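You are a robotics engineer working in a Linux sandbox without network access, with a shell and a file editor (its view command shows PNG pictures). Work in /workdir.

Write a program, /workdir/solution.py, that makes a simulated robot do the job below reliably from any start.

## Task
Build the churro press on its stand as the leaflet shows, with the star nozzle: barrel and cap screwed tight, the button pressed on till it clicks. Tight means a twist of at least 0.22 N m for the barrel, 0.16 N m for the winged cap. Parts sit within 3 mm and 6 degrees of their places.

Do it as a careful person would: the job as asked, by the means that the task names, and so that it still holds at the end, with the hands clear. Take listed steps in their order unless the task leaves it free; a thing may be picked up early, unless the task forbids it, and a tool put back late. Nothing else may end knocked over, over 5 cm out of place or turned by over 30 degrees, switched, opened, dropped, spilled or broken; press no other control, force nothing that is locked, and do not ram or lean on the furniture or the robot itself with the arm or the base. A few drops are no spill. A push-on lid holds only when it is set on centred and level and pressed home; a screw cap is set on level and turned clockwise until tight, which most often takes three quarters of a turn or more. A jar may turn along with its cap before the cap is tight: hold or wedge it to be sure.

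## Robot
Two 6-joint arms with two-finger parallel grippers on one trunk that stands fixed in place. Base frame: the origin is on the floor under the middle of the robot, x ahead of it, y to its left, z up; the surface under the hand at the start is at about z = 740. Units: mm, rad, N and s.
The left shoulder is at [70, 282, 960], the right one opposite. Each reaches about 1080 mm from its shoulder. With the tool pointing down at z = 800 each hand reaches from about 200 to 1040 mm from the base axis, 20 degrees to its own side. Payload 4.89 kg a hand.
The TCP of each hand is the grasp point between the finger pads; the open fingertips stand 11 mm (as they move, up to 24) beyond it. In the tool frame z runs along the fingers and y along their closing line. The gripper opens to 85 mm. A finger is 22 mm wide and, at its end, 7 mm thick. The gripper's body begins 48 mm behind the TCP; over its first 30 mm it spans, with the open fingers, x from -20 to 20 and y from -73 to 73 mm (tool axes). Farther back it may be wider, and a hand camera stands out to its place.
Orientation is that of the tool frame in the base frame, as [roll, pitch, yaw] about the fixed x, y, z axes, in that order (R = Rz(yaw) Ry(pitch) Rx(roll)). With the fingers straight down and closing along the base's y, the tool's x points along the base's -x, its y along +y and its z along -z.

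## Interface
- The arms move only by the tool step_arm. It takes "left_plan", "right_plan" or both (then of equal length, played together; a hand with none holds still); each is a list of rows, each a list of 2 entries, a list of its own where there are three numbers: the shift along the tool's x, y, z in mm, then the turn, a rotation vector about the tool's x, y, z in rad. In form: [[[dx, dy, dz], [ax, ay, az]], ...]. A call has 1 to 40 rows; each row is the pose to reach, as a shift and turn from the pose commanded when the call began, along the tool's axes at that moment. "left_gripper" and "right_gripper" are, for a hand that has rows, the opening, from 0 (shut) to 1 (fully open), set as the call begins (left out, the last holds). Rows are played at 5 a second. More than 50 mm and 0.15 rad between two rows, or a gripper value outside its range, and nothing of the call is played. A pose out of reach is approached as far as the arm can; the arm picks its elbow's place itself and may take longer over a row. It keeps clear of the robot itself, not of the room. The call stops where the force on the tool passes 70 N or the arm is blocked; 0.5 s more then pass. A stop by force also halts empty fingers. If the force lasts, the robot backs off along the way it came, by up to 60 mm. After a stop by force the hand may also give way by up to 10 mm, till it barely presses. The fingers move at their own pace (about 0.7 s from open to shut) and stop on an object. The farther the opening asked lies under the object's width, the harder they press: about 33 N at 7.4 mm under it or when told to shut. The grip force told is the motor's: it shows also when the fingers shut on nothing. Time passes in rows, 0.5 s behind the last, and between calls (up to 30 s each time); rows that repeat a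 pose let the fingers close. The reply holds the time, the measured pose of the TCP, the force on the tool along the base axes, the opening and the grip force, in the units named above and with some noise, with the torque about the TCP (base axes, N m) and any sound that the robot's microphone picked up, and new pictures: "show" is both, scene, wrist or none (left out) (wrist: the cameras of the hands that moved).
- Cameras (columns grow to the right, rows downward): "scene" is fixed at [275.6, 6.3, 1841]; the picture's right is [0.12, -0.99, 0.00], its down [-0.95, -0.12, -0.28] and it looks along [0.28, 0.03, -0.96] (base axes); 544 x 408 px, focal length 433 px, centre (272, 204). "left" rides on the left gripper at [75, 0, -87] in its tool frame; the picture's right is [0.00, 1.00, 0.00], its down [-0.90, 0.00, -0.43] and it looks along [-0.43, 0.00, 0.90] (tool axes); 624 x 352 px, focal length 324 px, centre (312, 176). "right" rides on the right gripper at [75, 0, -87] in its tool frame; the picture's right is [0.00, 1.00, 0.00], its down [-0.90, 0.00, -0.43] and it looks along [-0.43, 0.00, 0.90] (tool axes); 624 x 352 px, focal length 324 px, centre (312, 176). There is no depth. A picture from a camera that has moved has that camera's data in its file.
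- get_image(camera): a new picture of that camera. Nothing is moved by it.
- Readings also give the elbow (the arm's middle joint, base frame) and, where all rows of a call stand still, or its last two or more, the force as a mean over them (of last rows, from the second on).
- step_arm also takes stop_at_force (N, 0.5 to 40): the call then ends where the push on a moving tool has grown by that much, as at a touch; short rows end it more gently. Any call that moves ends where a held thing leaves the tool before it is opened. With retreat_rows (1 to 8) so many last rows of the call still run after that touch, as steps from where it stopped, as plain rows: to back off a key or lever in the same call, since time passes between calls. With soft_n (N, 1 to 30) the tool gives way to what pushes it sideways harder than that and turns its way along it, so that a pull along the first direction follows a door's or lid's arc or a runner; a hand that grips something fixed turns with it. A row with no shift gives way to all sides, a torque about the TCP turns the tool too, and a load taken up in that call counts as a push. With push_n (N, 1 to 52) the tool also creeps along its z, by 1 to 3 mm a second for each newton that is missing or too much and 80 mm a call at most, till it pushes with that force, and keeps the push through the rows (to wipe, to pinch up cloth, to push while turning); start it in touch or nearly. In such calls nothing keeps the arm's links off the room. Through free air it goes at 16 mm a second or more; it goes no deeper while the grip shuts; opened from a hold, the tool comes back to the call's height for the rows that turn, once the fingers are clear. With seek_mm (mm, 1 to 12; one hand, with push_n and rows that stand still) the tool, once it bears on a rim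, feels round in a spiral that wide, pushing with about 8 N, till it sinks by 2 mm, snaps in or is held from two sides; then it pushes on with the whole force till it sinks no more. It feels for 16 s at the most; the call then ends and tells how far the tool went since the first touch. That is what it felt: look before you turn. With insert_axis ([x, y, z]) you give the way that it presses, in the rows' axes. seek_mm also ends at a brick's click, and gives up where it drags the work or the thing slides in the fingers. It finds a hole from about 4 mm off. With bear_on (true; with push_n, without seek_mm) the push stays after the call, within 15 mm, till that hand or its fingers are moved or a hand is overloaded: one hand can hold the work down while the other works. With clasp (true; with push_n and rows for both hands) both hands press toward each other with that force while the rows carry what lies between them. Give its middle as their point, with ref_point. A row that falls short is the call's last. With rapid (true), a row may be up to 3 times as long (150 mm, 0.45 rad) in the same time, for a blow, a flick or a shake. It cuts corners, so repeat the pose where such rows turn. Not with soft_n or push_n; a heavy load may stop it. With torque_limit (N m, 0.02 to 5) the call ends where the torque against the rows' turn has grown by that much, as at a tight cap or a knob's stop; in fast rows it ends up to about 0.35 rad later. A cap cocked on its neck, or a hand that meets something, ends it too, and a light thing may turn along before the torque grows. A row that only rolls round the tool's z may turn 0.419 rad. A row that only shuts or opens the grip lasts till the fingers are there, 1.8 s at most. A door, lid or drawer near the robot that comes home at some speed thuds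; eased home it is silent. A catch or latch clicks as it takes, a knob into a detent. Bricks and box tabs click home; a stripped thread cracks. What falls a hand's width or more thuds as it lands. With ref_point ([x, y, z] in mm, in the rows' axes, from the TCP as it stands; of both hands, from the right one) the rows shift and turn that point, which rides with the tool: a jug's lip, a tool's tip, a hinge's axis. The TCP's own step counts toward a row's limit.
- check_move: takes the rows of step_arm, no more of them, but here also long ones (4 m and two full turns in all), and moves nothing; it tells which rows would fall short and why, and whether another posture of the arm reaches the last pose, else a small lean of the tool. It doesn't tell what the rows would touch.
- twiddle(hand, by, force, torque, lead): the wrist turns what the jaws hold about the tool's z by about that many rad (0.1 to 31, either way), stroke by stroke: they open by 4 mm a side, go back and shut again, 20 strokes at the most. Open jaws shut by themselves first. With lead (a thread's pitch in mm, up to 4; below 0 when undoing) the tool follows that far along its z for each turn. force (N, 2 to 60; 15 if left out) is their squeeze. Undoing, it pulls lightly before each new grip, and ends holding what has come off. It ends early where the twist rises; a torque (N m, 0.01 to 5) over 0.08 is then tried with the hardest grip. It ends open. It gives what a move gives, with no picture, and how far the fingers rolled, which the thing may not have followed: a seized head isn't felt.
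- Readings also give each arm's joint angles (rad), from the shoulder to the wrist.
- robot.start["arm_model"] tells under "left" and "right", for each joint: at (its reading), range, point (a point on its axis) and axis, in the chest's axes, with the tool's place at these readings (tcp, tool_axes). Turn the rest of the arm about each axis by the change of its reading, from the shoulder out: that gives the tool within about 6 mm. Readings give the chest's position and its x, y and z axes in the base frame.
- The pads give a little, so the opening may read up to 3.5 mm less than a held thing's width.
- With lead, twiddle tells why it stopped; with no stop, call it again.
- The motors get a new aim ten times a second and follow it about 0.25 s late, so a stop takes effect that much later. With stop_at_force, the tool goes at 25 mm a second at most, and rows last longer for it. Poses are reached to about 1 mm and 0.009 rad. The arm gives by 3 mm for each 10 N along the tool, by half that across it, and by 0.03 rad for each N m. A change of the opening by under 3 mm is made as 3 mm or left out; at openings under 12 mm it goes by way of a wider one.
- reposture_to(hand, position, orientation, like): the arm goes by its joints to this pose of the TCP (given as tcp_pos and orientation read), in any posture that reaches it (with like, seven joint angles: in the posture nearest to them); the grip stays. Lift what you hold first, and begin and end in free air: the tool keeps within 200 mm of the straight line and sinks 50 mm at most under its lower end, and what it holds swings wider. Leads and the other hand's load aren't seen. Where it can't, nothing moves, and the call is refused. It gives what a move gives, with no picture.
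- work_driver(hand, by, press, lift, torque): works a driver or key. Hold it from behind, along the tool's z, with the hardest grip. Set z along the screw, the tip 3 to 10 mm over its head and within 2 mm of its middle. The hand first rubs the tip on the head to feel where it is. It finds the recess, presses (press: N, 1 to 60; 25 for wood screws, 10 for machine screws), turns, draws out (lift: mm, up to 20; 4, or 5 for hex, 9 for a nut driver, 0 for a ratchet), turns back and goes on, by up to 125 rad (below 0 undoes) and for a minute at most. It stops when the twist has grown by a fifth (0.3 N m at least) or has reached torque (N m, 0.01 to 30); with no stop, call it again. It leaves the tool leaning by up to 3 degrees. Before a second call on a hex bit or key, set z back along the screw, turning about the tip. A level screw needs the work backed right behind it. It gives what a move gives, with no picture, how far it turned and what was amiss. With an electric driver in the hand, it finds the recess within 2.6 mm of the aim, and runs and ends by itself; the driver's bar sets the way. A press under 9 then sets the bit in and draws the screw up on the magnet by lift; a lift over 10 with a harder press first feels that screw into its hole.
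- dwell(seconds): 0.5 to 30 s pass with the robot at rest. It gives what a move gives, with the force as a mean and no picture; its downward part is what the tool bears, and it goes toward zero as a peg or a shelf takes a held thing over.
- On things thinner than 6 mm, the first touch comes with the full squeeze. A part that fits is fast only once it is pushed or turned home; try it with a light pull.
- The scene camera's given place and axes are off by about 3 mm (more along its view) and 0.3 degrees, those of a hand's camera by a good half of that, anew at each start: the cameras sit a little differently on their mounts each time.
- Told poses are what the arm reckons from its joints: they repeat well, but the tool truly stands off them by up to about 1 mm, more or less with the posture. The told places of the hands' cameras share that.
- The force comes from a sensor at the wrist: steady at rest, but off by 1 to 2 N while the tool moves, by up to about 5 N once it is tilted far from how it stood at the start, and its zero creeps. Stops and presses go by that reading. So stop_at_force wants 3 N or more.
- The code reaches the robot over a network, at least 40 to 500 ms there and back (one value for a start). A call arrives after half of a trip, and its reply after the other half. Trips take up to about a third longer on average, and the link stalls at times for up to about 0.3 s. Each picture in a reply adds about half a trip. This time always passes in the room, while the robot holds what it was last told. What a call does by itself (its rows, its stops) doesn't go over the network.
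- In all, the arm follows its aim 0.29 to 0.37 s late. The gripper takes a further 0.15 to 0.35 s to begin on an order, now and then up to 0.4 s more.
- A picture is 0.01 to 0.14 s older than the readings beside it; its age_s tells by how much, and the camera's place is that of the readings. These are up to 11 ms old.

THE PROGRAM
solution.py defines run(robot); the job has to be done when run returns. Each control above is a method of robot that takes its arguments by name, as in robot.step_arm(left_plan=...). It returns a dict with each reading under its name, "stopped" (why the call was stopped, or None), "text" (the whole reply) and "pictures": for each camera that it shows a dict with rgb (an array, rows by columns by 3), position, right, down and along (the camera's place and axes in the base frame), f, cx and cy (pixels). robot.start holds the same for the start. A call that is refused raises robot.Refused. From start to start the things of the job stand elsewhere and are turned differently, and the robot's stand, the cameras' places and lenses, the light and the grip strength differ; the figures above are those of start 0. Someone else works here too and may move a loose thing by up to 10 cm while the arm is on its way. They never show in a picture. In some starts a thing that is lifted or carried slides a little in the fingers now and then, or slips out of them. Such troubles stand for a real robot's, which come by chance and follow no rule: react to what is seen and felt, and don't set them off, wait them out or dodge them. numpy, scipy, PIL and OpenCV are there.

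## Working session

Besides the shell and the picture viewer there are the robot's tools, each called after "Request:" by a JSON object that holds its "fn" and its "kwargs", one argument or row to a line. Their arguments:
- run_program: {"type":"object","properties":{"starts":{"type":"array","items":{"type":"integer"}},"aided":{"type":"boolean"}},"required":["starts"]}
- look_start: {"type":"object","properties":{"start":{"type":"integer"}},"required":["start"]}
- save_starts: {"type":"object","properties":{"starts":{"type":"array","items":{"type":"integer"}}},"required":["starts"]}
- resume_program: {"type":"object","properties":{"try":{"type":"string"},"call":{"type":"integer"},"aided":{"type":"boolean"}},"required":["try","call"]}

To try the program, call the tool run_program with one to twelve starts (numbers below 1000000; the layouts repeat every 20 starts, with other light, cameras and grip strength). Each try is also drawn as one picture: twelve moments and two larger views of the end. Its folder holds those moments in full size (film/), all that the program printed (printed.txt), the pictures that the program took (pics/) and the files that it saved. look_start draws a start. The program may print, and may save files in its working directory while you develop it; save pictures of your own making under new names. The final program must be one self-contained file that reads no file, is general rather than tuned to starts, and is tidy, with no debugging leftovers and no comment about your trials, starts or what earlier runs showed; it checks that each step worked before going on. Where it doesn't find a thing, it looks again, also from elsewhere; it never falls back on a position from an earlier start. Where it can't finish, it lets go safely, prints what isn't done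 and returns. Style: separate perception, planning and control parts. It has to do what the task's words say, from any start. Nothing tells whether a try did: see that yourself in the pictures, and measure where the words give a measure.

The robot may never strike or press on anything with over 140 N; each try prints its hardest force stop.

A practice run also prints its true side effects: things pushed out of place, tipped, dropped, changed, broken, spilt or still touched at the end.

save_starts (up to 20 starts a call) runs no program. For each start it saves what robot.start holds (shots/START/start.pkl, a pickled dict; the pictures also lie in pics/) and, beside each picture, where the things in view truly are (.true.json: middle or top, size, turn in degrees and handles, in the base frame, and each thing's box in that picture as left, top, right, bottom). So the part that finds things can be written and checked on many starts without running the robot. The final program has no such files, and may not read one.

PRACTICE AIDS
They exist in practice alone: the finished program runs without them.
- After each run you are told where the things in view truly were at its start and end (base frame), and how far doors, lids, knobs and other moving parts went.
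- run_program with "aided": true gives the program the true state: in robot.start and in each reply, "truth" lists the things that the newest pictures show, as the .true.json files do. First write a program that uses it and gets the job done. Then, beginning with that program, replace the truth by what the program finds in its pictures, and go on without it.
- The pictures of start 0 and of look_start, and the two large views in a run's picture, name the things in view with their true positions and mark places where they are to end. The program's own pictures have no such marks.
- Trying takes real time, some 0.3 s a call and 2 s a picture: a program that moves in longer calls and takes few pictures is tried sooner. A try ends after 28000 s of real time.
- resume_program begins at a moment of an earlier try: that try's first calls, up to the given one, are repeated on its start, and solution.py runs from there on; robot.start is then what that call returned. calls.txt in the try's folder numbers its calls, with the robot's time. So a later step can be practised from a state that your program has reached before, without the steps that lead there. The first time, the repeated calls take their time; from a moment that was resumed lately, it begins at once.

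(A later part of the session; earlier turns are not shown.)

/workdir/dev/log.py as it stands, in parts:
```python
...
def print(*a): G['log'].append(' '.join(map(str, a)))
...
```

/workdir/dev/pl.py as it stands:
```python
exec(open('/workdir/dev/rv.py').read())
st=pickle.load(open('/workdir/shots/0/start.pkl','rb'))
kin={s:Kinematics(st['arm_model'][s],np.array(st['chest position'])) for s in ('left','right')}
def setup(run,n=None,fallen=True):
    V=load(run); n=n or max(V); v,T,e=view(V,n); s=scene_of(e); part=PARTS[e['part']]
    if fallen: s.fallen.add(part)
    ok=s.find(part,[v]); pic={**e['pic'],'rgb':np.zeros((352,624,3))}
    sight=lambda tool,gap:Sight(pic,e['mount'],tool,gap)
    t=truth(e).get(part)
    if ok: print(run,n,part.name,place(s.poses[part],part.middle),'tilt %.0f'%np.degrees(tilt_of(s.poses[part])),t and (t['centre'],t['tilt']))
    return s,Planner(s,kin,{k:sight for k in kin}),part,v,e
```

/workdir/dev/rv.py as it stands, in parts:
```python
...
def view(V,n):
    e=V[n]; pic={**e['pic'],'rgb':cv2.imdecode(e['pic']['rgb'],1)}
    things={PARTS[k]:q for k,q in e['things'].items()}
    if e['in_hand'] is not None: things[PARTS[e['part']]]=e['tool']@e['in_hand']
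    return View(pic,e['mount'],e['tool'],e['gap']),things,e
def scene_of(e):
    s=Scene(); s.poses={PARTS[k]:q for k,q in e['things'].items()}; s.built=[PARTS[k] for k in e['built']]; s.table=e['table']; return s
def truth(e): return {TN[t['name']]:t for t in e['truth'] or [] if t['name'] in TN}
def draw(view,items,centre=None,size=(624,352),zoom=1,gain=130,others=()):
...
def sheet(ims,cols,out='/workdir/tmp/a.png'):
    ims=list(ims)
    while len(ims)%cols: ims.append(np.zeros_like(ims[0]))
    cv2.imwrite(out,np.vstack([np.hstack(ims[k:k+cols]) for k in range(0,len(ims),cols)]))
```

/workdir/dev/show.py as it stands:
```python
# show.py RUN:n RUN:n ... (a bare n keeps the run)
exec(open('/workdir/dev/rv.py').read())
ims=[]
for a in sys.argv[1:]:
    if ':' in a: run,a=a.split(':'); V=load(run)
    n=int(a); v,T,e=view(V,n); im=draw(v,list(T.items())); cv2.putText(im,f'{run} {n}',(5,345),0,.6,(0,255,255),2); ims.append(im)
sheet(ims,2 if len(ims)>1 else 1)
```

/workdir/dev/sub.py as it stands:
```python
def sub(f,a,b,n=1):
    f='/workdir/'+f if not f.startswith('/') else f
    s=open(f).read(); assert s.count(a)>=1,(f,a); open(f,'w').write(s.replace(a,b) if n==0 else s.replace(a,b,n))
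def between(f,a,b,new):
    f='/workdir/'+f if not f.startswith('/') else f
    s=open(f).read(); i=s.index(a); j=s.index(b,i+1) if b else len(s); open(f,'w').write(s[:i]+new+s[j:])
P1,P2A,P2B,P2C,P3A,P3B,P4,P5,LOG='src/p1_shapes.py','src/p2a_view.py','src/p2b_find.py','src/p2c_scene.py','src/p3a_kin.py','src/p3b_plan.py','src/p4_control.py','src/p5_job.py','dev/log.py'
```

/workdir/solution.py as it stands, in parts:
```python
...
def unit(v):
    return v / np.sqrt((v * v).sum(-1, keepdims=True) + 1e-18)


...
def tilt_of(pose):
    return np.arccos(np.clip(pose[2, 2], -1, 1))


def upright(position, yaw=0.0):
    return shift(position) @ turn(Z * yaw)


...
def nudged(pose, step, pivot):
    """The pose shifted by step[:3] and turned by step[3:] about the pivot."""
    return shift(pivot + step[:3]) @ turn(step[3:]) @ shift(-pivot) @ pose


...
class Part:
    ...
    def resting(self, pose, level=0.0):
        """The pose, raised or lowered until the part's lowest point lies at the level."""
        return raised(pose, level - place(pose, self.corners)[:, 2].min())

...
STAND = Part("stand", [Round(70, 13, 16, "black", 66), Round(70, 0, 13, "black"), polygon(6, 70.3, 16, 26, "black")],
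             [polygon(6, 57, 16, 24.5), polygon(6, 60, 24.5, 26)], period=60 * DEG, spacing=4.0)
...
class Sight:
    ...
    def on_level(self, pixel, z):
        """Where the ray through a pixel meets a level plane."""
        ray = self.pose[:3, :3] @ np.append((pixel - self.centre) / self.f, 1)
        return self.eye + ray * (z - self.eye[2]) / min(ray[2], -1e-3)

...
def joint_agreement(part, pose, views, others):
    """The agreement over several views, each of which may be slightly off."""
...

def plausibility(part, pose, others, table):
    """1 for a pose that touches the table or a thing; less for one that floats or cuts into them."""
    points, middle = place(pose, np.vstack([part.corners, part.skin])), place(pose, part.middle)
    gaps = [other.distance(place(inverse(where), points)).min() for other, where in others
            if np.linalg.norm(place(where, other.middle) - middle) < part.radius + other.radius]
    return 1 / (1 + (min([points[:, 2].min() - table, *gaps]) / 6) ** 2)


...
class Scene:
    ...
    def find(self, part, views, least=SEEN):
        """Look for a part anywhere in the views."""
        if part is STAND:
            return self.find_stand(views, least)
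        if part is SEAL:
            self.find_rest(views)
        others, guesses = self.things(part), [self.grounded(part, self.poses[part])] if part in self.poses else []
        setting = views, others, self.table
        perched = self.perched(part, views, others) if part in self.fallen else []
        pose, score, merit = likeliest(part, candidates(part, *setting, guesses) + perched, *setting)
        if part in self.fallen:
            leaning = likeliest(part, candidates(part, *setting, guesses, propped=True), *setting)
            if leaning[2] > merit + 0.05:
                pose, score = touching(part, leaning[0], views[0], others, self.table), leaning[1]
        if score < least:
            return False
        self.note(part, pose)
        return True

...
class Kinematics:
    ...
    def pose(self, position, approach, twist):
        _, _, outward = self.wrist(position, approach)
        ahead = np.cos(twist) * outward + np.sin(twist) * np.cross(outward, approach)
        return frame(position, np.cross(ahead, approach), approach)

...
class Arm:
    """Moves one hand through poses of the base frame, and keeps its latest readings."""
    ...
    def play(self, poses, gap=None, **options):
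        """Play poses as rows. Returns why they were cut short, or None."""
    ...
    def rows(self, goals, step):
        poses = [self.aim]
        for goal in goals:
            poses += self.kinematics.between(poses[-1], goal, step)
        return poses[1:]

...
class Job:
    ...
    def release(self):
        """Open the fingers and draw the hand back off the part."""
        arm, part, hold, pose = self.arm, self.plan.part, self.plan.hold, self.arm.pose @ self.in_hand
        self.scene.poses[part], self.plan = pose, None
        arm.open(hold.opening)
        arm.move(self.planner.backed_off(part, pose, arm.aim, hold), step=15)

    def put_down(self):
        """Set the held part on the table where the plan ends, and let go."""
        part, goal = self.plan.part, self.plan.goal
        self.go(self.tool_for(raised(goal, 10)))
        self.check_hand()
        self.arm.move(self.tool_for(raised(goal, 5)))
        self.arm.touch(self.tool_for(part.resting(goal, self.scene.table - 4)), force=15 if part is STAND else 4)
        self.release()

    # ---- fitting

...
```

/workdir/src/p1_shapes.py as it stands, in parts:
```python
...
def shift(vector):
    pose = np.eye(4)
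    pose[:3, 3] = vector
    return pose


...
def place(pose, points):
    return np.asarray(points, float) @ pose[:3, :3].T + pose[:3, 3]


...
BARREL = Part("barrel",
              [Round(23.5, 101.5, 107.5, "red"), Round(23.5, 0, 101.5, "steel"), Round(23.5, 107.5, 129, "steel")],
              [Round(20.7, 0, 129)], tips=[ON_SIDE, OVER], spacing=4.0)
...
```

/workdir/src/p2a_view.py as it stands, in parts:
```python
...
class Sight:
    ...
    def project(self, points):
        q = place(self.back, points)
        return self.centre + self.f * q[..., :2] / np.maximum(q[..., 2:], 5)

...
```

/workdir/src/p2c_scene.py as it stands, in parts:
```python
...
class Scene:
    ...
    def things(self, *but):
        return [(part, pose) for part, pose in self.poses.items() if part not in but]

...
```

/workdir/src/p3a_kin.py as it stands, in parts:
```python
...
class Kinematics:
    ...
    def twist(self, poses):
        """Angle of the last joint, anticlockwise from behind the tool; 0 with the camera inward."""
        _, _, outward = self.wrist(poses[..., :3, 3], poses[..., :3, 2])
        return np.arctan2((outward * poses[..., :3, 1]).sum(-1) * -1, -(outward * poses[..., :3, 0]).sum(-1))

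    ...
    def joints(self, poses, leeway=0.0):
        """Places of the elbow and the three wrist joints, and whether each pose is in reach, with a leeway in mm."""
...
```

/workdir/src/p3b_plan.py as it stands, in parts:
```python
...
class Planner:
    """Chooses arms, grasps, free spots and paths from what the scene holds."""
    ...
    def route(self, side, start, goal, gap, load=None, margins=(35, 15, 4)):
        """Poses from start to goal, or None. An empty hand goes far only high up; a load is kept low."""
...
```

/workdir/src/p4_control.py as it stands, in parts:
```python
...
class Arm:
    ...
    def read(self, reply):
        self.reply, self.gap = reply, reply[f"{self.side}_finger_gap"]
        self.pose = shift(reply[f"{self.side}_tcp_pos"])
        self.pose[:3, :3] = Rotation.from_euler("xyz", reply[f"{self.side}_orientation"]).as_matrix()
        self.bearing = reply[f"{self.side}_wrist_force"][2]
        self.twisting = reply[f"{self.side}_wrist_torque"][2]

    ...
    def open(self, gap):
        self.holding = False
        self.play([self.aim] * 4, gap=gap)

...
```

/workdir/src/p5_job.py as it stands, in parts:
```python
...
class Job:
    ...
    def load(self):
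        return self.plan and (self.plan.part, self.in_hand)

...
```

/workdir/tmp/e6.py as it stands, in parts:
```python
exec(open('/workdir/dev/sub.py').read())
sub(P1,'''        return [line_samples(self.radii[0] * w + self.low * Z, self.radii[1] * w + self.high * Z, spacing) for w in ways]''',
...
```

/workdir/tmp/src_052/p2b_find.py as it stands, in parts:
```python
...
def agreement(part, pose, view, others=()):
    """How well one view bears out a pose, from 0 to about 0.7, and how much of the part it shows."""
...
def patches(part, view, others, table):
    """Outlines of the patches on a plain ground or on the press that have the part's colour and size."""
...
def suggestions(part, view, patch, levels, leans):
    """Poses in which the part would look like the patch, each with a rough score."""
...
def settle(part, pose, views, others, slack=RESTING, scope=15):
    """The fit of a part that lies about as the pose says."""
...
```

View /workdir/runs/053_start127/film.png

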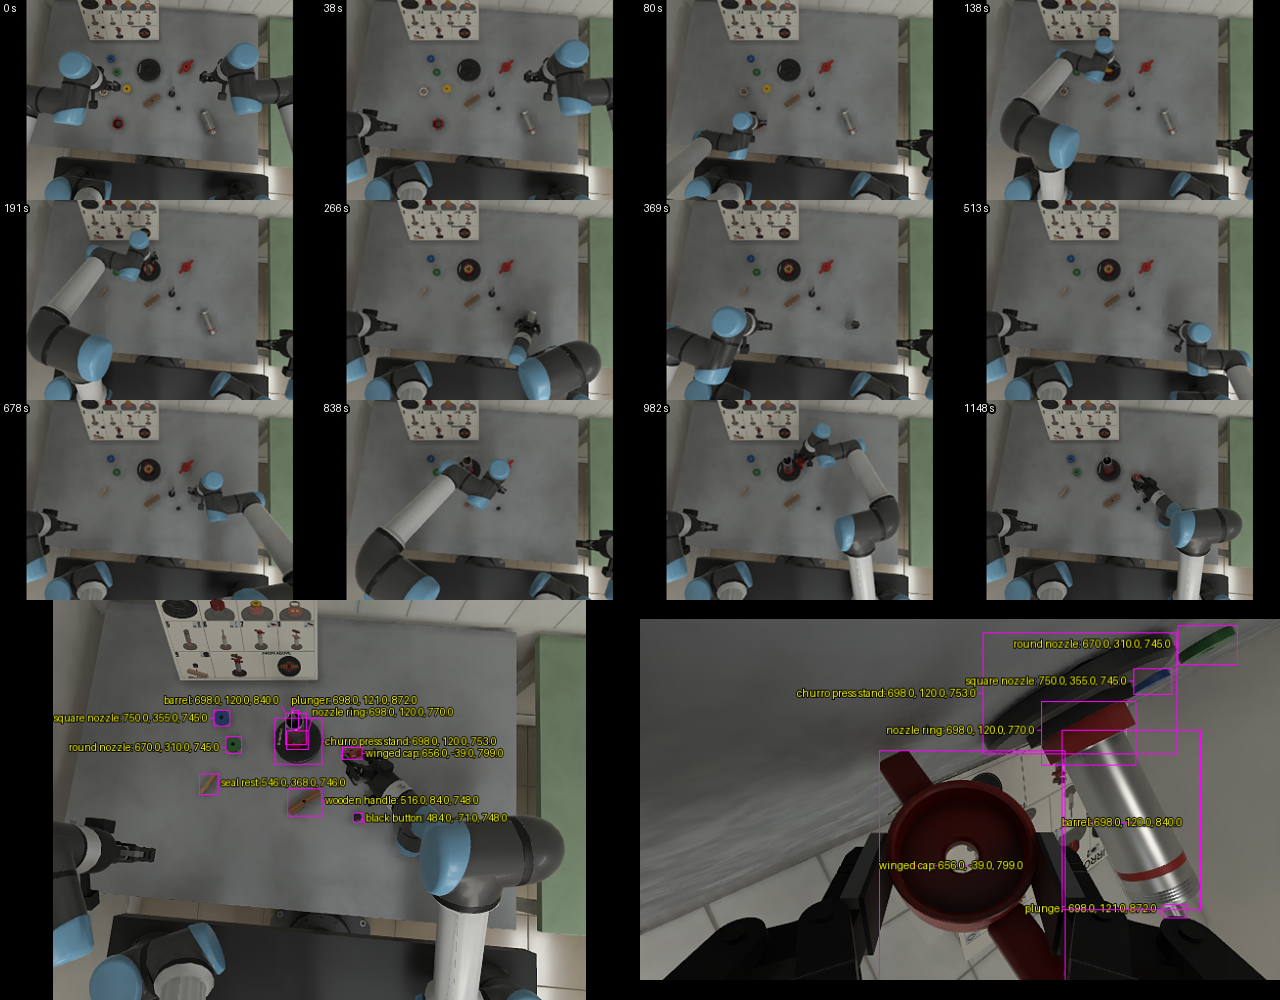

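```bash
cd /workdir; cat > tmp/t6.py <<'E'
exec(open('/workdir/dev/pl.py').read())
V=load('053_start127'); e=V[114]; k=kin['right']
t=e['tool'].copy(); print(t)
for z in (t[2,3],807.6):
    t[2,3]=z
    print([j[0] for j in k.joints(t[None])[0]])
print(k.side_offset,k.wrist_offset,k.tool_length,k.upper,k.fore)
m=st['arm_model']['right']; print(np.array(m['point'])+st['chest position']); print(np.array(m['axis']))
print(e['things']['button'][:3,3], e['things']['wooden handle'][:3,3])
E
python3 tmp/t6.py; sed -n '/== barrel/,/== plunger/p' runs/053_start127/log.txt | cut -c1-150 | grep -v "screw\| hand 0" | head -90
```

```text
[[ -0.58  -0.47   0.66 643.9 ]
 [  0.1    0.77   0.63 -52.8 ]
 [ -0.8    0.44  -0.4  807.8 ]
 [  0.     0.     0.     1.  ]]
[array([ 402.42, -356.94, 1203.6 ]), array([ 462.05, -345.94,  816.33]), array([ 437.71, -213.99,  816.33]), array([ 483.3 , -205.59,  904.94])]
[array([ 402.54, -356.92, 1203.42]), array([ 462.05, -345.94,  816.13]), array([ 437.71, -213.99,  816.13]), array([ 483.3 , -205.59,  904.74])]
134.17386000000002 99.99848000000003 242.01393999999988 424.94973878085153 391.98889853646875
[[  60.  -420.1  960. ]
 [  37.  -284.   960. ]
 [  37.  -284.   960. ]
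 [ 166.1 -395.1 1370.8]
 [ 535.4 -332.7 1255.1]
 [ 514.3 -207.4 1255.1]
 [ 612.9 -190.6 1155.1]]
[[ 0.    0.    1.  ]
 [-0.17  0.99  0.  ]
 [ 0.    0.    0.  ]
 [-0.17  0.99  0.  ]
 [ 0.17 -0.99  0.  ]
 [-0.99 -0.17 -0.  ]
 [-0.    0.   -1.  ]]
[483.93 -70.88 740.82] [516.19  84.27 740.71]
[85 p26 t193] == barrel
[85 p26 t193]  plan ('right', False, 'lean0/0', 'tilt90>90', array([ 478.8, -257.6,  767.5])) 3.3s
[89 p27 t207]  find barrel True 0.34 err[ 0.2  1.2 -0.3] tilt90/90 0.2s
[89 p27 t207]  plan ('right', False, 'lean0/0', 'tilt90>90', array([ 478.5, -257.5,  767.5])) 2.2s
[91 p28 t215]  find barrel True 0.39 err[ 0.4  0.5 -0.1] tilt90/90 0.3s
[95 p28 t225]  shut 46.9 33.7
[97 p29 t227]  hand SLID 0.34 d [-0.2 -0.3 -0.4] [-0.  -0.3  0. ] err[0.  0.1 0. ] tilt90/90
[101 p30 t235]  touch True z764.0 [-0.3  0.2  0.5]
[103 p30 t239]  plan ('right', False, 'lean47/45', 'tilt90>0', array([ 416.5, -240.3,  744. ])) 0.7s
[106 p31 t246]  find barrel True 0.36 err[ 0.4  1.2 -0.5] tilt90/90 0.1s
[106 p31 t246]  plan ('right', False, 'lean47/45', 'tilt90>0', array([ 416.4, -242.8,  744. ])) 0.5s
[108 p32 t252]  find barrel True 0.51 err[-0.   0.4 -0.3] tilt90/90 0.2s
[112 p32 t264]  shut 46.9 33.1
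[116 p34 t273]  hand SLID 0.34 d [-1.6  0.1  2.2] [-0.  -0.8 -0.1] err[-0.6  1.2 -2.1] tilt1/0
[118 p34 t277]  touch True z738.1 [ 0.2 -1.7  0.7]
[120 p34 t281]  plan ('right', True, 'lean0/0', 'tilt0>0', array([697.9, 119.8, 788.3])) 0.1s
[123 p35 t288]  find barrel True 0.41 err[ 0.9  0.6 -0.6] tilt0/0 0.2s
[123 p35 t288]  plan ('right', True, 'lean0/0', 'tilt0>0', array([697.9, 119.8, 788.3])) 0.1s
[125 p36 t293]  find barrel True 0.32 err[ 0.7  0.1 -0.7] tilt0/0 0.2s
[129 p36 t303]  shut 46.9 34.1
[134 p38 t315]  hand NONE
barrel: it doesn't lie in the fingers as it should
[136 p39 t318]  hand NONE
barrel: it doesn't lie in the fingers as it should
[138 p40 t322]  hand NONE
barrel: it doesn't lie in the fingers as it should
[140 p41 t325]  hand NONE
barrel: it doesn't lie in the fingers as it should
[143 p42 t334]  hand NONE
[145 p42 t336]  touch True z753.6 [ 0.5 -0.1  0. ]
[147 p42 t340]  plan ('right', True, 'lean0/0', 'tilt0>0', array([697.9, 119.8, 788.3])) 0.1s
[150 p43 t346]  find barrel False 0.03  0.3s
[152 p44 t350]  find barrel False 0.03  0.0s
[154 p45 t355]  find barrel False 0.00  0.0s
[156 p46 t359]  find barrel False 0.00  0.2s
[160 p47 t370]  find barrel False 0.00  0.0s
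[162 p48 t375]  find barrel False 0.00  0.0s
[164 p49 t380]  find barrel False 0.00  0.0s
[168 p50 t392]  find barrel True 0.48 err[-0.7  0.1 -0.5] tilt0/0 0.3s
[168 p50 t392]  plan ('right', True, 'lean0/0', 'tilt0>0', array([697.9, 119.8, 788.3])) 0.1s
[171 p51 t399]  find barrel True 0.31 err[ 1.  -0.4 -0.6] tilt0/0 0.2s
[175 p51 t410]  shut 46.9 34.1
[180 p53 t421]  hand NONE
barrel: it doesn't lie in the fingers as it should
[182 p54 t424]  hand NONE
barrel: it doesn't lie in the fingers as it should
[184 p55 t427]  hand NONE
barrel: it doesn't lie in the fingers as it should
[186 p56 t431]  hand NONE
barrel: it doesn't lie in the fingers as it should
[189 p57 t439]  hand NONE
[191 p57 t442]  touch True z753.8 [0.7 0.5 0.9]
[193 p57 t446]  plan ('right', True, 'lean0/0', 'tilt0>0', array([697.9, 119.8, 788.3])) 0.1s
[196 p58 t451]  find barrel False 0.02  0.2s
[198 p59 t456]  find barrel False 0.02  0.0s
[200 p60 t460]  find barrel False 0.00  0.1s
[202 p61 t465]  find barrel False 0.00  0.1s
[206 p62 t476]  find barrel False 0.00  0.0s
[208 p63 t481]  find barrel False 0.00  0.0s
[210 p64 t485]  find barrel False 0.00  0.0s
[214 p65 t497]  find barrel True 0.47 err[-1.8  0.5 -0.4] tilt0/0 0.3s
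[214 p65 t497]  plan ('right', True, 'lean0/0', 'tilt0>0', array([697.9, 119.8, 788.3])) 0.1s
[217 p66 t505]  find barrel True 0.31 err[ 0.2  0.1 -0.7] tilt0/0 0.2s
[221 p66 t516]  shut 46.4 34.0
[224 p67 t521]   ! stopped in row 7 (right hand): the held thing left the tool  
barrel: it slipped out of the fingers
[228 p68 t530]  find barrel False -1.00  0.6s
[230 p69 t534]  find barrel False -1.00  0.5s
[232 p70 t539]  find barrel False -1.00  2.9s
[234 p71 t547]  find barrel False -1.00  0.0s
[238 p72 t557]  find barrel False -1.00  0.0s
[240 p73 t562]  find barrel False -1.00  0.0s
[242 p74 t567]  find barrel False -1.00  0.0s
[246 p75 t579]  find barrel True 0.51 err[-0.7  0.7 -0.5] tilt0/0 1.8s
[246 p75 t579]  plan ('right', True, 'lean0/0', 'tilt0>0', array([697.9, 119.8, 788.3])) 0.1s
[249 p76 t588]  find barrel True 0.36 err[ 0.9  0.6 -0.6] tilt0/0 1.6s
[249 p76 t588]  plan ('right', True, 'lean0/0', 'tilt0>0', array([697.9, 119.8, 788.3])) 0.1s
[251 p77 t594]  find barrel True 0.30 err[ 0.9  0.  -0.6] tilt0/0 1.3s
[255 p77 t605]  shut 46.4 33.9
[258 p78 t612]   ! stopped in row 12 (right hand): the held thing left the tool  
barrel: it slipped out of the fingers
[262 p79 t621]  find barrel False -1.00  1.1s
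[264 p80 t626]  find barrel False -1.00  1.6s
[266 p81 t633]  find barrel False -1.00  1.7s
[268 p82 t639]  find barrel False -1.00  0.0s
[272 p83 t650]  find barrel True 0.55 err[ 0.1 -0.4 -0.5] tilt0/0 1.6s
[272 p83 t650]  plan ('right', True, 'lean0/0', 'tilt0>0', array([697.9, 119.8, 788.3])) 0.1s
[275 p84 t660]  find barrel True 0.37 err[ 0.3  0.3 -0.6] tilt0/0 2.0s
[275 p84 t660]  plan ('right', True, 'lean0/0', 'tilt0>0', array([697.9, 119.8, 788.3])) 0.1s
[277 p85 t666]  find barrel True 0.32 err[ 0.3 -0.2 -0.7] tilt0/0 1.9s
```

```bash
cd /workdir; python3 dev/show.py 053_start127:37 38 42 52 53 67;  sed -n '/== barrel/,/== plunger/p' runs/053_start127/log.txt | cut -c1-150 | grep "p37\|p52\|p67\|p78\|p8[6-9]\|p9"
```

```text
[131 p37 t306]  hand 0.34 d [-0.2  0.1  0. ] [-0.   0.1  0. ] err[ 0.6 -0.5 -1. ] tilt0/0
[177 p52 t412]  hand 0.33 d [ 0.2  0.3 -0. ] [ 0.   0.1 -0. ] err[ 0.8  0.6 -0.2] tilt0/0
[223 p67 t518]  hand 0.34 d [ 0.1 -0.1 -0. ] [-0.   0.2  0. ] err[ 1.   0.5 -0.3] tilt0/0
[224 p67 t521]   ! stopped in row 7 (right hand): the held thing left the tool  
[257 p78 t608]  hand 0.32 d [-0.  -0.1  0. ] [0.  0.1 0. ] err[ 1.   0.5 -0.9] tilt0/0
[258 p78 t612]   ! stopped in row 12 (right hand): the held thing left the tool  
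[283 p86 t680]  hand 0.41 d [ 0.1  0.5 -0. ] [-0.   0.1  0. ] err[ 0.3 -0.5 -0.7] tilt0/0
[285 p87 t687]  hand 0.51 d [ 0.   0.1 -0. ] [-0.  0.  0.] err[ 0.9 -0.6 -0.5] tilt0/0
[285 p87 t687]  base True 0.44 err[ 0.5  0.6 -0.1] tilt0/0 | e ring 0.71 [-0.3 -0.1]
[287 p88 t690]  hand 0.56 d [ 0.1  0.1 -0. ] [-0.1  0.   0. ] err[ 0.7  0.4 -0.6] tilt0/0
[289 p88 t694]  touch True h7.8 [-0.5 -0.1  0.9]
[294 p88 t703]  screw 2.53/2.53 M 0.06 h6.4 [-0.8 -0.8  2.8] 
[301 p88 t722]  shut 46.9 33.8
[304 p88 t732]  screw 5.75/5.76 M 0.06 h3.6 [0.1 0.1 0.5] 
[311 p88 t751]  shut 46.0 33.9
[314 p88 t762]  screw 5.75/5.76 M 0.03 h0.8 [-0.6 -0.1  0.2] 
[321 p88 t780]  shut 46.9 33.9
[322 p88 t783]  screw 1.42/1.42 M 0.06 h0.0 [-0.9 -0.7  4.1] 
[324 p88 t790]  screw 0.36/0.60 M 0.0 h-0.1 [-0.3 -0.1  0.7] STOP
[325 p88 t791]  screw 0.00/0.01 M 0.16 h-0.1 [-0.4 -0.4  0.4] 
[326 p88 t792]  screw 0.02/0.01 M 0.27 h-0.1 [ 0.3 -0.5  0. ] 
[327 p88 t793]  screw 0.01/0.01 M 0.34 h-0.1 [ 0.  -0.4 -0.2] 
[328 p88 t794]  screw 0.01/0.01 M 0.32 h-0.1 [ 0.1 -0.5 -0.2] 
[329 p88 t796]  screw 0.02/0.01 M 0.39 h-0.1 [-0.3 -0.6 -0.1] 
[330 p88 t797]  screw 0.02/0.01 M 0.48 h-0.1 [-0.4 -0.2 -0.1] 
[335 p89 t805]  seated barrel True 0.43 [-0.6  0.1 -0.2] err[-0.3  0.4 -0.9] tilt0/0
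[335 p89 t805] == plunger
```

View /workdir/tmp/a.png

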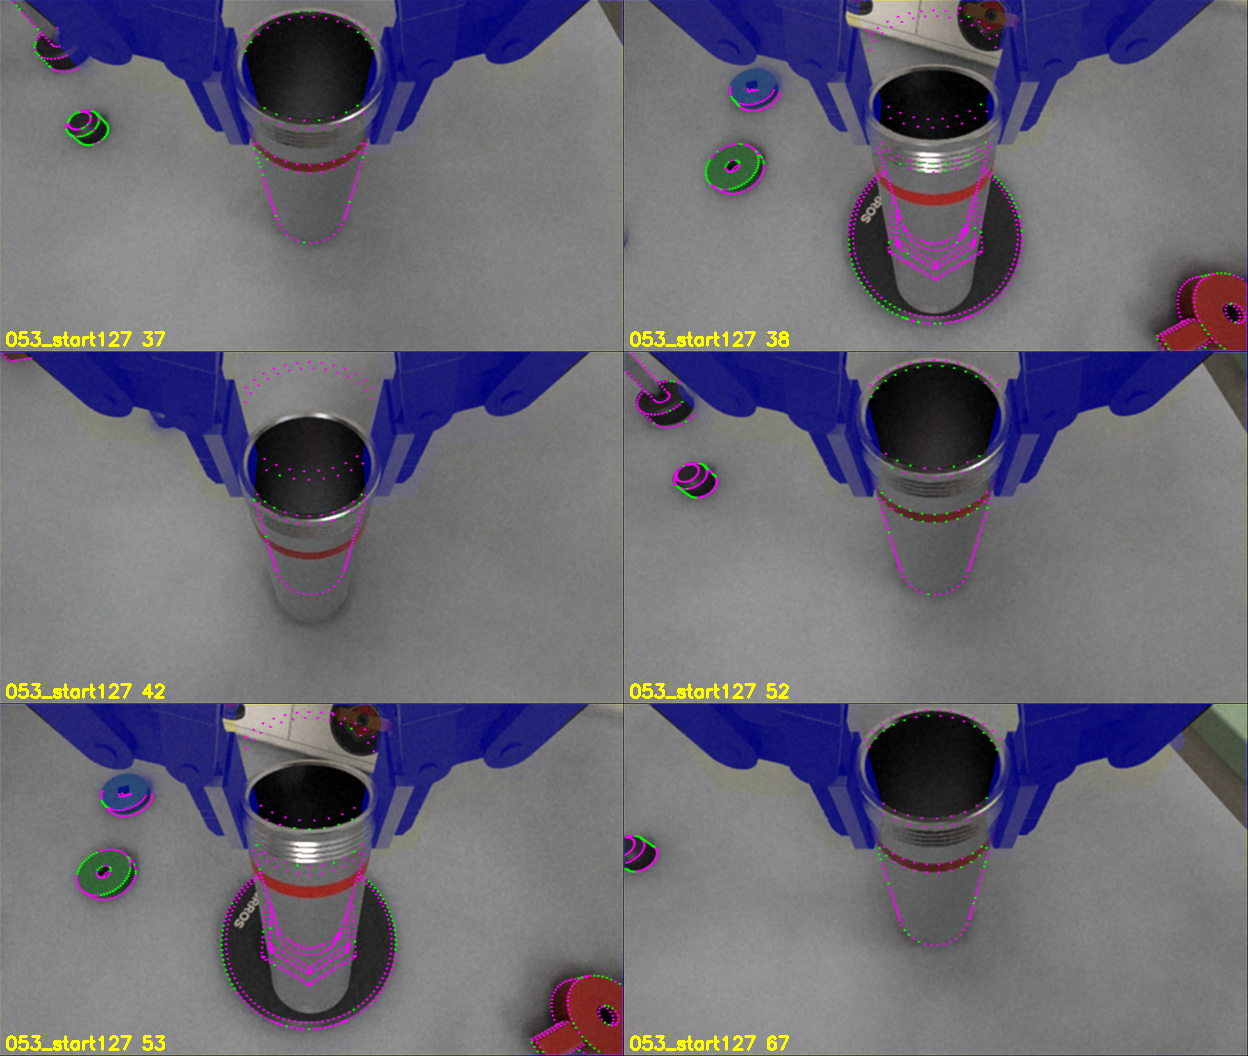

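```bash
cd /workdir; cat > tmp/t7.py <<'E'
exec(open('/workdir/dev/pl.py').read())
V=load('053_start127'); 
for n in (37,52,67,78,86):
    e=V[n]; s=scene_of(e); P=Planner(s,kin,{}); k=kin['right']
    goal=V[38 if n!=86 else 87]['tool']
    path=P.route('right',e['tool'],goal,47,(BARREL,e['in_hand']))
    print(n,len(path))
    if n in(37,86):
      for p in path:
        j=k.joints(p[None]); print(p[:3,3],'bottom %.1f'%((p@e['in_hand'])[2,3]-740),'tw %.0f'%np.degrees(k.twist(p)),'stretch %.0f'%np.linalg.norm(j[0][1][0]-k.base),j[1])
print({k:q[:3,3] for k,q in V[37]['things'].items()})
E
python3 tmp/t7.py; sed -n 131,134p runs/053_start127/calls.txt
```

```text
37 25
[ 416.9  -243.6   871.29] bottom 14.1 tw -6 stretch 315 [ True]
[ 436.92 -231.47  871.29] bottom 14.1 tw -6 stretch 337 [ True]
[ 456.95 -219.35  871.29] bottom 14.1 tw -6 stretch 359 [ True]
[ 476.97 -207.22  871.3 ] bottom 14.1 tw -5 stretch 381 [ True]
[ 496.99 -195.09  871.3 ] bottom 14.1 tw -5 stretch 403 [ True]
[ 517.02 -182.97  871.3 ] bottom 14.1 tw -4 stretch 426 [ True]
[ 537.04 -170.84  871.3 ] bottom 14.1 tw -4 stretch 449 [ True]
[ 557.06 -158.71  871.3 ] bottom 14.1 tw -4 stretch 471 [ True]
[ 577.09 -146.59  871.3 ] bottom 14.1 tw -3 stretch 494 [ True]
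[ 597.11 -134.46  871.3 ] bottom 14.1 tw -3 stretch 517 [ True]
[ 617.13 -122.33  871.3 ] bottom 14.1 tw -2 stretch 540 [ True]
[ 637.16 -110.21  890.18] bottom 33.0 tw -2 stretch 568 [ True]
[657.18 -98.08 890.25] bottom 33.1 tw -2 stretch 591 [ True]
[677.2  -85.95 890.25] bottom 33.1 tw -1 stretch 614 [ True]
[697.23 -73.83 890.25] bottom 33.1 tw -1 stretch 637 [ True]
[717.25 -61.7  890.25] bottom 33.1 tw -1 stretch 660 [ True]
[714.79 -38.96 890.25] bottom 33.1 tw -1 stretch 669 [ True]
[712.34 -16.22 890.25] bottom 33.1 tw -1 stretch 678 [ True]
[709.88   6.51 896.95] bottom 39.8 tw -2 stretch 690 [ True]
[707.42  29.25 914.98] bottom 57.8 tw -2 stretch 705 [ True]
[704.97  51.99 915.08] bottom 57.9 tw -3 stretch 716 [ True]
[702.51  74.73 915.14] bottom 58.0 tw -3 stretch 727 [ True]
[700.06  97.46 923.2 ] bottom 66.0 tw -4 stretch 741 [ True]
[697.6 120.2 923.2] bottom 66.0 tw -4 stretch 754 [ True]
[697.6 120.2 923.2] bottom 66.0 tw -4 stretch 754 [ True]
52 25
67 26
78 25
86 17
[ 554.1  -161.6   870.16] bottom 14.1 tw -16 stretch 466 [ True]
[ 572.86 -148.6   870.16] bottom 14.1 tw -15 stretch 489 [ True]
[ 591.62 -135.6   870.16] bottom 14.1 tw -14 stretch 511 [ True]
[ 610.38 -122.6   870.16] bottom 14.1 tw -13 stretch 533 [ True]
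[ 629.14 -109.6   887.49] bottom 31.4 tw -12 stretch 560 [ True]
[647.9  -96.6  889.06] bottom 33.0 tw -11 stretch 583 [ True]
[657.28 -74.1  889.07] bottom 33.0 tw -12 stretch 602 [ True]
[666.66 -51.6  889.07] bottom 33.0 tw -13 stretch 621 [ True]
[676.04 -29.1  889.07] bottom 33.0 tw -14 stretch 640 [ True]
[685.42  -6.6  889.07] bottom 33.0 tw -14 stretch 660 [ True]
[694.8   15.9  913.91] bottom 57.8 tw -15 stretch 687 [ True]
[704.18  38.4  913.98] bottom 57.9 tw -16 stretch 707 [ True]
[713.56  60.9  913.98] bottom 57.9 tw -17 stretch 727 [ True]
[722.94  83.4  913.98] bottom 57.9 tw -17 stretch 748 [ True]
[732.32 105.9  921.1 ] bottom 65.0 tw -18 stretch 770 [ True]
[741.7 128.4 921.1] bottom 65.0 tw -19 stretch 791 [ True]
[741.7 128.4 921.1] bottom 65.0 tw -19 stretch 791 [ True]
{'leaflet': array([911.5 , 163.17, 783.83]), 'stand': array([697.72, 120.25, 739.78]), 'star nozzle': array([697.97, 119.32, 759.78]), 'round nozzle': array([669.21, 310.07, 740.61]), 'square nozzle': array([749.5 , 354.43, 739.77]), 'winged cap': array([736.09, -98.71, 741.18]), 'nozzle ring': array([697.89, 119.77, 755.79]), 'wooden handle': array([516.19,  84.27, 740.71]), 'barrel': array([ 416.73, -242.67,  739.82]), 'plunger': array([566.88, -26.58, 740.22]), 'button': array([483.93, -70.88, 740.82]), 'seal rest': array([545.06, 368.15, 739.82]), 'seal': array([697.22, 120.74, 769.78])}
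131 305.8 s step_arm
132 311.4 s step_arm
133 313.5 s step_arm
134 314.6 s step_arm
```

```bash
cd /workdir; cat > tmp/mkexp.py <<'E'
exec(open('/workdir/dev/pl.py').read())
V=load('053_start127'); e=V[37]; s=scene_of(e); P=Planner(s,kin,{})
path=P.route('right',e['tool'],V[38]['tool'],47,(BARREL,e['in_hand']))
open('/workdir/tmp/exp.py','w').write(f'''
PATH = np.array({np.array(path).tolist()})
def run(robot):
    class R:
        start = {{'arm_model': {st['arm_model']!r}, **robot.start, 'pictures': {{'right': dict(position=[0,0,0], down=[0,1,0], along=[0,0,1])}}}}
        def __getattr__(s, k): return getattr(robot, k)
    a = Arm(R(), 'right'); rows = a.rows(list(PATH), 30); N = {sys.argv[1]}
    for k in range(0, len(rows), N):
        stop = a.play(rows[k:k+N], show='wrist'); t = [t for t in a.reply['truth'] if t['name'] == 'barrel']
        print(k, a.pose[:3,3].round(), np.round(a.reply['right_wrist_force']), a.gap, stop, t and (t[0]['centre'], t[0]['tilt']), a.heard)
''')
E
python3 tmp/mkexp.py 2; cat src/p*.py tmp/exp.py > solution.py
```

```text
(no output)
```

Request:
{"fn": "resume_program", "kwargs": {
  "try": "053_start127",
  "call": 131,
  "aided": true
}}

```text
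start 127: the program ran to its end; ended at 324 s after 13 calls; force stops 0; side effects: churro barrel is still touched; picture: runs/054_start127/film.png
truly, at the start (base frame, mm): churro press stand middle [698.0, 120.0, 753.0], turned 176.0 degrees; nozzle ring middle [368.0, 263.0, 754.0], turned 96.0 degrees; star nozzle middle [575.0, 238.0, 745.0], turned -73.0 degrees; white seal middle [546.0, 368.0, 754.0], turned -121.0 degrees; plunger middle [567.0, -26.0, 837.0], turned 73.0 degrees; wooden handle middle [516.0, 84.0, 748.0], turned -49.0 degrees; barrel middle [416.0, -242.0, 764.0], turned -153.0 degrees; winged cap middle [736.0, -99.0, 749.0], turned 139.0 degrees; black button middle [484.0, -71.0, 748.0], turned 101.0 degrees; seal rest middle [546.0, 368.0, 746.0], turned -121.0 degrees; round nozzle middle [670.0, 310.0, 745.0], turned -90.0 degrees; square nozzle middle [750.0, 355.0, 745.0], turned -90.0 degrees
truly, at the end (base frame, mm): churro press stand middle [698.0, 120.0, 753.0], turned 176.0 degrees; nozzle ring middle [698.0, 120.0, 770.0], turned 56.0 degrees; star nozzle middle [698.0, 120.0, 765.0], turned -78.0 degrees; white seal middle [697.0, 121.0, 773.0], turned -139.0 degrees; plunger middle [567.0, -26.0, 837.0], turned 73.0 degrees; wooden handle middle [516.0, 84.0, 748.0], turned -49.0 degrees; barrel middle [691.0, 117.0, 857.0], turned -43.0 degrees; winged cap middle [736.0, -99.0, 749.0], turned 139.0 degrees; black button middle [484.0, -71.0, 748.0], turned 101.0 degrees; round nozzle middle [670.0, 310.0, 745.0], turned -90.0 degrees; square nozzle middle [750.0, 355.0, 745.0], turned -90.0 degrees; leaflet middle [973.0, 296.0, 873.0], turned -85.0 degrees; seal rest middle [546.0, 368.0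, 746.0], turned -121.0 degrees
0 [ 437. -231.  871.] [-1. -1.  1.] 47.3 None ([430.0, -232.0, 805.0], 1) 
2 [ 478. -207.  871.] [-0. -0. -0.] 46.9 None ([471.0, -208.0, 805.0], 1) 
4 [ 518. -182.  872.] [-1. -1.  0.] 46.9 None ([511.0, -184.0, 805.0], 1) 
6 [ 558. -158.  872.] [-1. -1.  1.] 46.9 None ([551.0, -160.0, 806.0], 2) 
8 [ 598. -135.  872.] [-1. -1.  0.] 46.9 None ([590.0, -137.0, 806.0], 2) 
10 [ 627. -116.  881.] [-0. -0. -2.] 46.9 None ([620.0, -118.0, 815.0], 2) 
12 [658. -98. 891.] [-1. -0. -1.] 46.9 None ([651.0, -101.0, 824.0], 2) 
14 [698. -73. 891.] [-1. -0. -2.] 46.9 None ([691.0, -76.0, 825.0], 2) 
16 [715. -39. 891.] [-0. -0. -2.] 46.9 None ([708.0, -41.0, 825.0], 2) 
18 [710.   6. 897.] [-0. -0. -2.] 46.9 None ([703.0, 3.0, 831.0], 2) 
20 [705.  52. 915.] [-1. -1. -1.] 46.9 None ([699.0, 49.0, 849.0], 2) 
22 [700.  97. 923.] [-0. -0. -2.] 46.9 None ([694.0, 94.0, 857.0], 2) 
24 [697. 120. 924.] [-0. -1. -2.] 46.9 None ([691.0, 117.0, 857.0], 2)
```

```bash
cd /workdir; cat > tmp/t8.py <<'E'
exec(open('/workdir/dev/pl.py').read())
ims=[]
for run,n in (('053_start127',43),('053_start127',68),('053_start127',69),('053_start127',80),('053_start127',81),('048_start91',44),('048_start91',43),('053_start127',79)):
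    V=load(run); v,T,e=view(V,n); s=scene_of(e); others=s.things(BARREL); t=truth(e).get(BARREL)
    if not t: print(run,n,'no truth'); continue
    pose=shift(np.array(t['centre'])-BARREL.middle); p=settle(BARREL,pose,[v],others,scope=3)
    ps=list(patches(BARREL,v,others,740))
    print(run,n,t['tilt'],'agree',np.array(agreement(BARREL,p,v,others)),'patches',[(np.round(cv2.minAreaRect(h)[0]),round(cv2.contourArea(h)),[round(x[0],2) for x in suggestions(BARREL,v,h,l,[np.eye(4)])][-8:]) for h,l in ps], v.project(place(p,[0,0,104])))
    im=draw(v,[],place(p,BARREL.middle),150,2.5); 
    v.colour[v.masks['red']]=[2,0,2]; ims+= [im,draw(v,[],place(p,BARREL.middle),150,2.5)]
sheet(ims,4)
E
python3 tmp/t8.py
```

```text
053_start127 43 0 agree [0.35 1.  ] patches [(array([311., 189.]), 318, [np.float64(0.21), np.float64(0.32), np.float64(0.32), np.float64(0.31), np.float64(0.31), np.float64(0.32)])] [312.12 206.06]
053_start127 68 0 agree [0.22 1.  ] patches [(array([306., 124.]), 124, [np.float64(0.16), np.float64(0.16), np.float64(0.16), np.float64(0.15)])] [306.78 146.66]
053_start127 69 0 agree [0.26 1.  ] patches [(array([278., 140.]), 56, [np.float64(0.06), np.float64(0.06), np.float64(0.05), np.float64(0.05)])] [277.4  157.54]
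053_start127 80 0 agree [0.45 1.  ] patches [(array([340., 243.]), 202, [np.float64(0.2), np.float64(0.29), np.float64(0.29), np.float64(0.29), np.float64(0.29), np.float64(0.39)])] [342.52 254.56]
053_start127 81 0 agree [0.22 1.  ] patches [(array([551., 200.]), 20, [])] [348.62  92.6 ]
048_start91 44 0 agree [0.52 0.74] patches [(array([200., 304.]), 88, [np.float64(0.14), np.float64(0.14), np.float64(0.14), np.float64(0.17), np.float64(0.15), np.float64(0.15), np.float64(0.13), np.float64(0.14)])] [195.61 314.31]
048_start91 43 0 agree [0.33 1.  ] patches [(array([350., 218.]), 8, []), (array([295., 128.]), 102, [np.float64(0.13), np.float64(0.13), np.float64(0.13), np.float64(0.13), np.float64(0.12), np.float64(0.11), np.float64(0.1), np.float64(0.09)])] [298.56 151.16]
053_start127 79 0 agree [0.23 1.  ] patches [(array([308., 126.]), 198, [np.float64(0.14), np.float64(0.24), np.float64(0.24), np.float64(0.23), np.float64(0.23), np.float64(0.19)])] [307.7 147.6]
```

View /workdir/tmp/a.png

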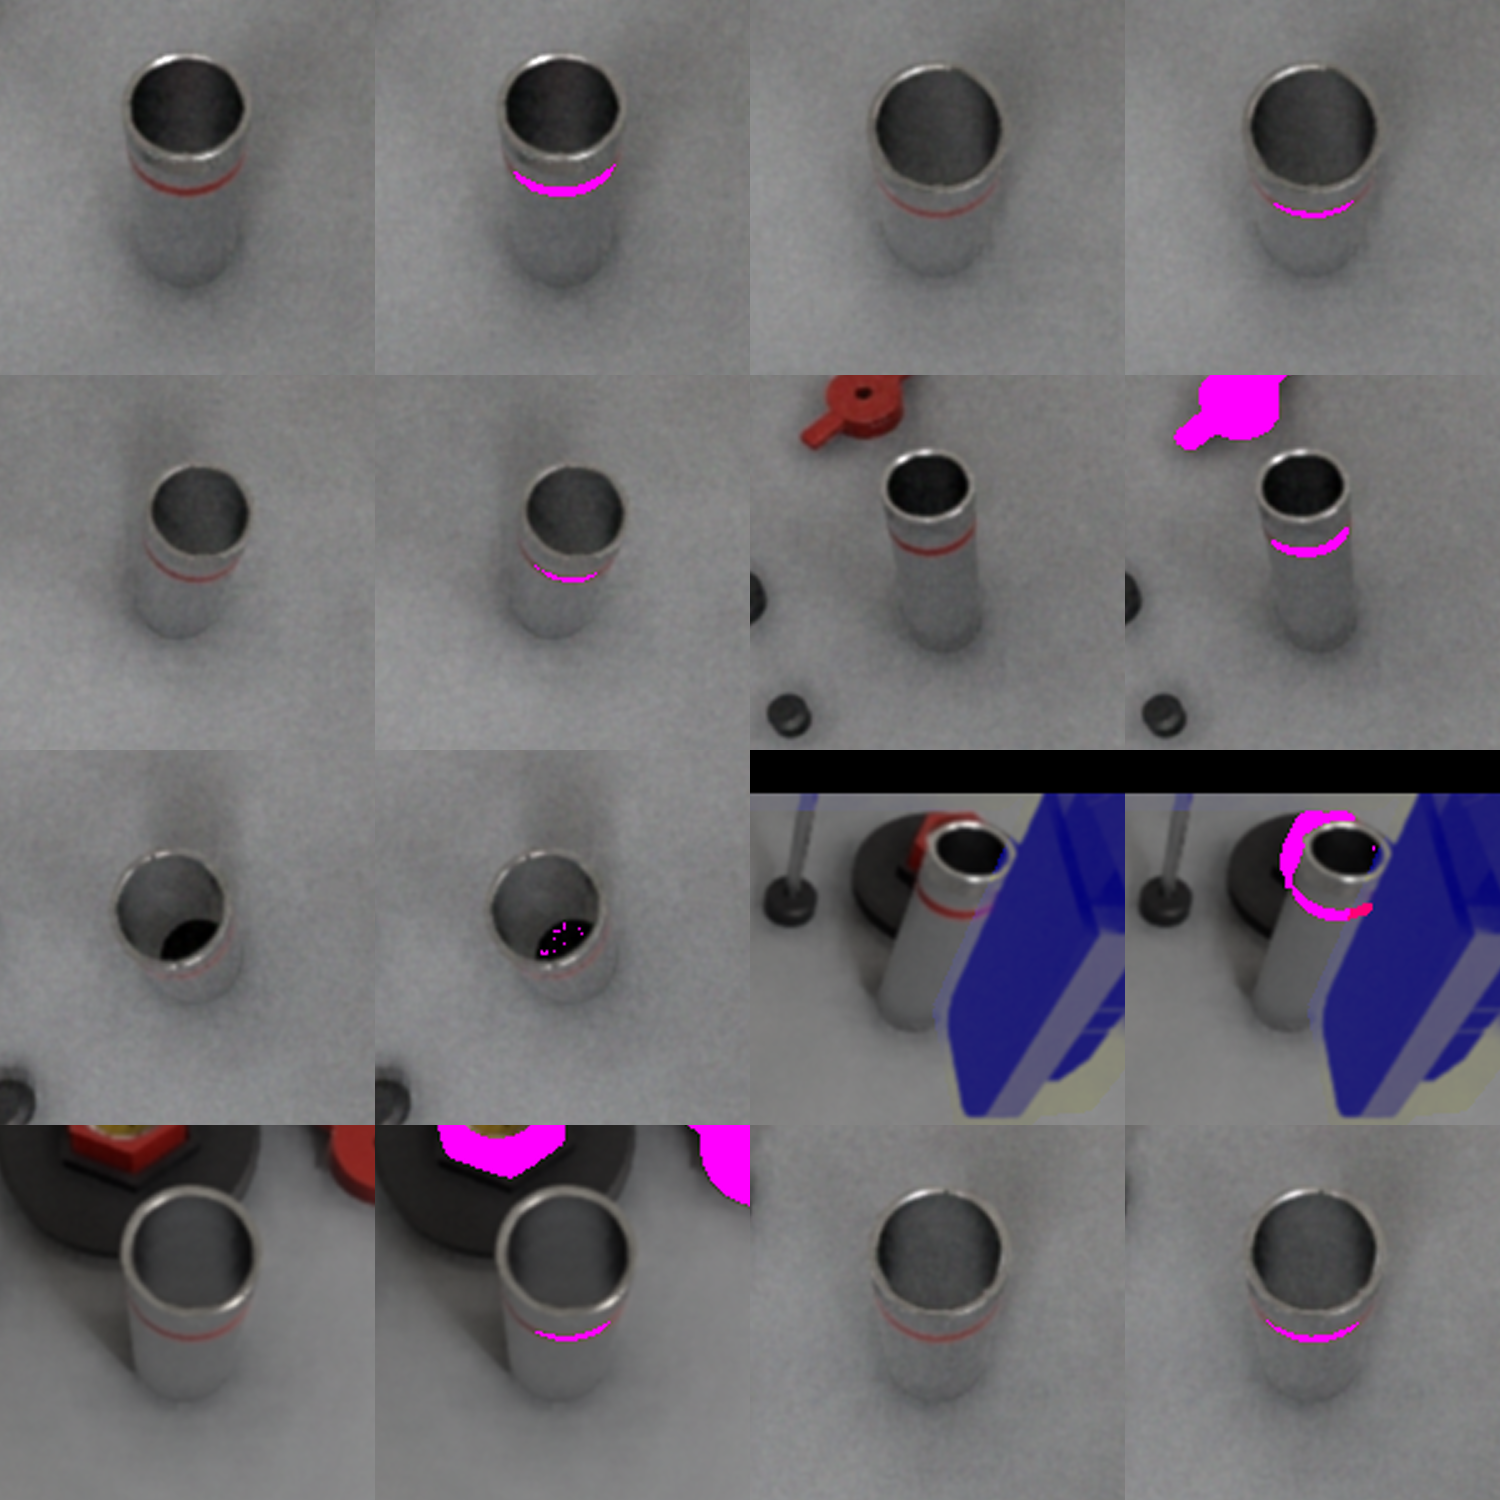

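```bash
cd /workdir; cat > tmp/e7.py <<'E'
exec(open('/workdir/dev/sub.py').read())
sub(P2B,'''def plausibility(''','''def standing_barrels(views, others, table):
    """Where the barrel would stand if a red patch were the thin arc that shows of its band from above."""
    band = BARREL.solids[0]
    for view in views:
        for patch, _ in patches(BARREL, view, others, table):
            near = view.on_level(np.array(cv2.minAreaRect(patch)[0]), table + (band.low + band.high) / 2)
            middle = near + 0.9 * band.radii[0] * unit((near - view.eye) * [1, 1, 0])
            yield upright([*middle[:2], table])


def plausibility(''')
sub(P2C,'''        setting = views, others, self.table
        perched =''','''        setting = views, others, self.table
        if part is BARREL:
            guesses += standing_barrels(*setting)
        perched =''')
sub(P5,'''force=15 if part is STAND else 4)
        self.release()
''','''force=15 if part is STAND else 4)
        self.release()
        self.scene.poses[part] = part.resting(self.scene.poses[part], self.scene.table)
''')
E
python3 tmp/e7.py; cat > tmp/t9.py <<'E'
exec(open('/workdir/dev/pl.py').read())
for run,n in (('053_start127',43),('053_start127',44),('053_start127',58),('053_start127',68),('053_start127',69),('053_start127',70),('053_start127',79),('053_start127',80),('053_start127',81),('048_start91',44),('048_start91',43),('048_start91',45),('048_start91',47)):
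    V=load(run); v,T,e=view(V,n); s=scene_of(e); s.poses.pop(BARREL,None); s.fallen.add(BARREL); t=truth(e).get(BARREL); t0=time.time()
    ok=s.find(BARREL,[v]); print(run,n,ok,ok and (place(s.poses[BARREL],BARREL.middle)-t['centre'],round(np.degrees(tilt_of(s.poses[BARREL]))),round(joint_agreement(BARREL,s.poses[BARREL],[v],s.things(BARREL)),2)),'%.1f'%(time.time()-t0))
open('/workdir/tmp/exp.py','w').write(f'''
def run(robot):
    class R:
        start = {{'arm_model': {st['arm_model']!r}, **robot.start, 'pictures': {{'right': dict(position=[0,0,0], down=[0,1,0], along=[0,0,1])}}}}
        def __getattr__(s, k): return getattr(robot, k)
    a = Arm(R(), 'right'); axis = unit(np.cross(a.aim[:3, 2], Z))
    for k in range(20):
        stop = a.play([nudged(a.aim, np.r_[0, 0, 0, axis * 0.006], a.aim[:3, 3])] * 2)
        q = np.array(a.reply['right_joint angles'])
        print(k, [round(j[0][2] - 740, 1) for j in a.kinematics.joints(a.pose[None])[0][1:]], round(220 + 425 * np.cos(q[1]) + 392 * np.cos(q[1] + q[3]), 1), stop, [l for l in a.reply['text'].split('\\n') if 'hardest' in l])
        if stop or 'hardest' in a.reply['text']: break
''')
E
python3 tmp/t9.py; cat src/p*.py tmp/exp.py > solution.py
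```

```text
053_start127 43 True (array([ 0.59,  0.28, -0.63]), 0, np.float64(0.31)) 1.7
053_start127 44 True (array([ 1.2 , -0.35, -0.54]), 0, np.float64(0.22)) 0.4
053_start127 58 True (array([ 0.14,  0.42, -0.56]), 0, np.float64(0.27)) 1.5
053_start127 68 False False 0.4
053_start127 69 True (array([ 0.75,  0.97, -0.52]), 0, np.float64(0.22)) 0.3
053_start127 70 False False 2.5
053_start127 79 False False 0.9
053_start127 80 True (array([ 0.88,  0.63, -0.49]), 0, np.float64(0.38)) 1.7
053_start127 81 False False 1.6
048_start91 44 True (array([ 0.96, -0.96, -0.47]), 0, np.float64(0.38)) 4.8
048_start91 43 True (array([-0.14, -0.23, -0.51]), 0, np.float64(0.28)) 3.0
048_start91 45 True (array([-0.35, -0.56, -0.54]), 0, np.float64(0.3)) 0.7
048_start91 47 False False 1.5
```

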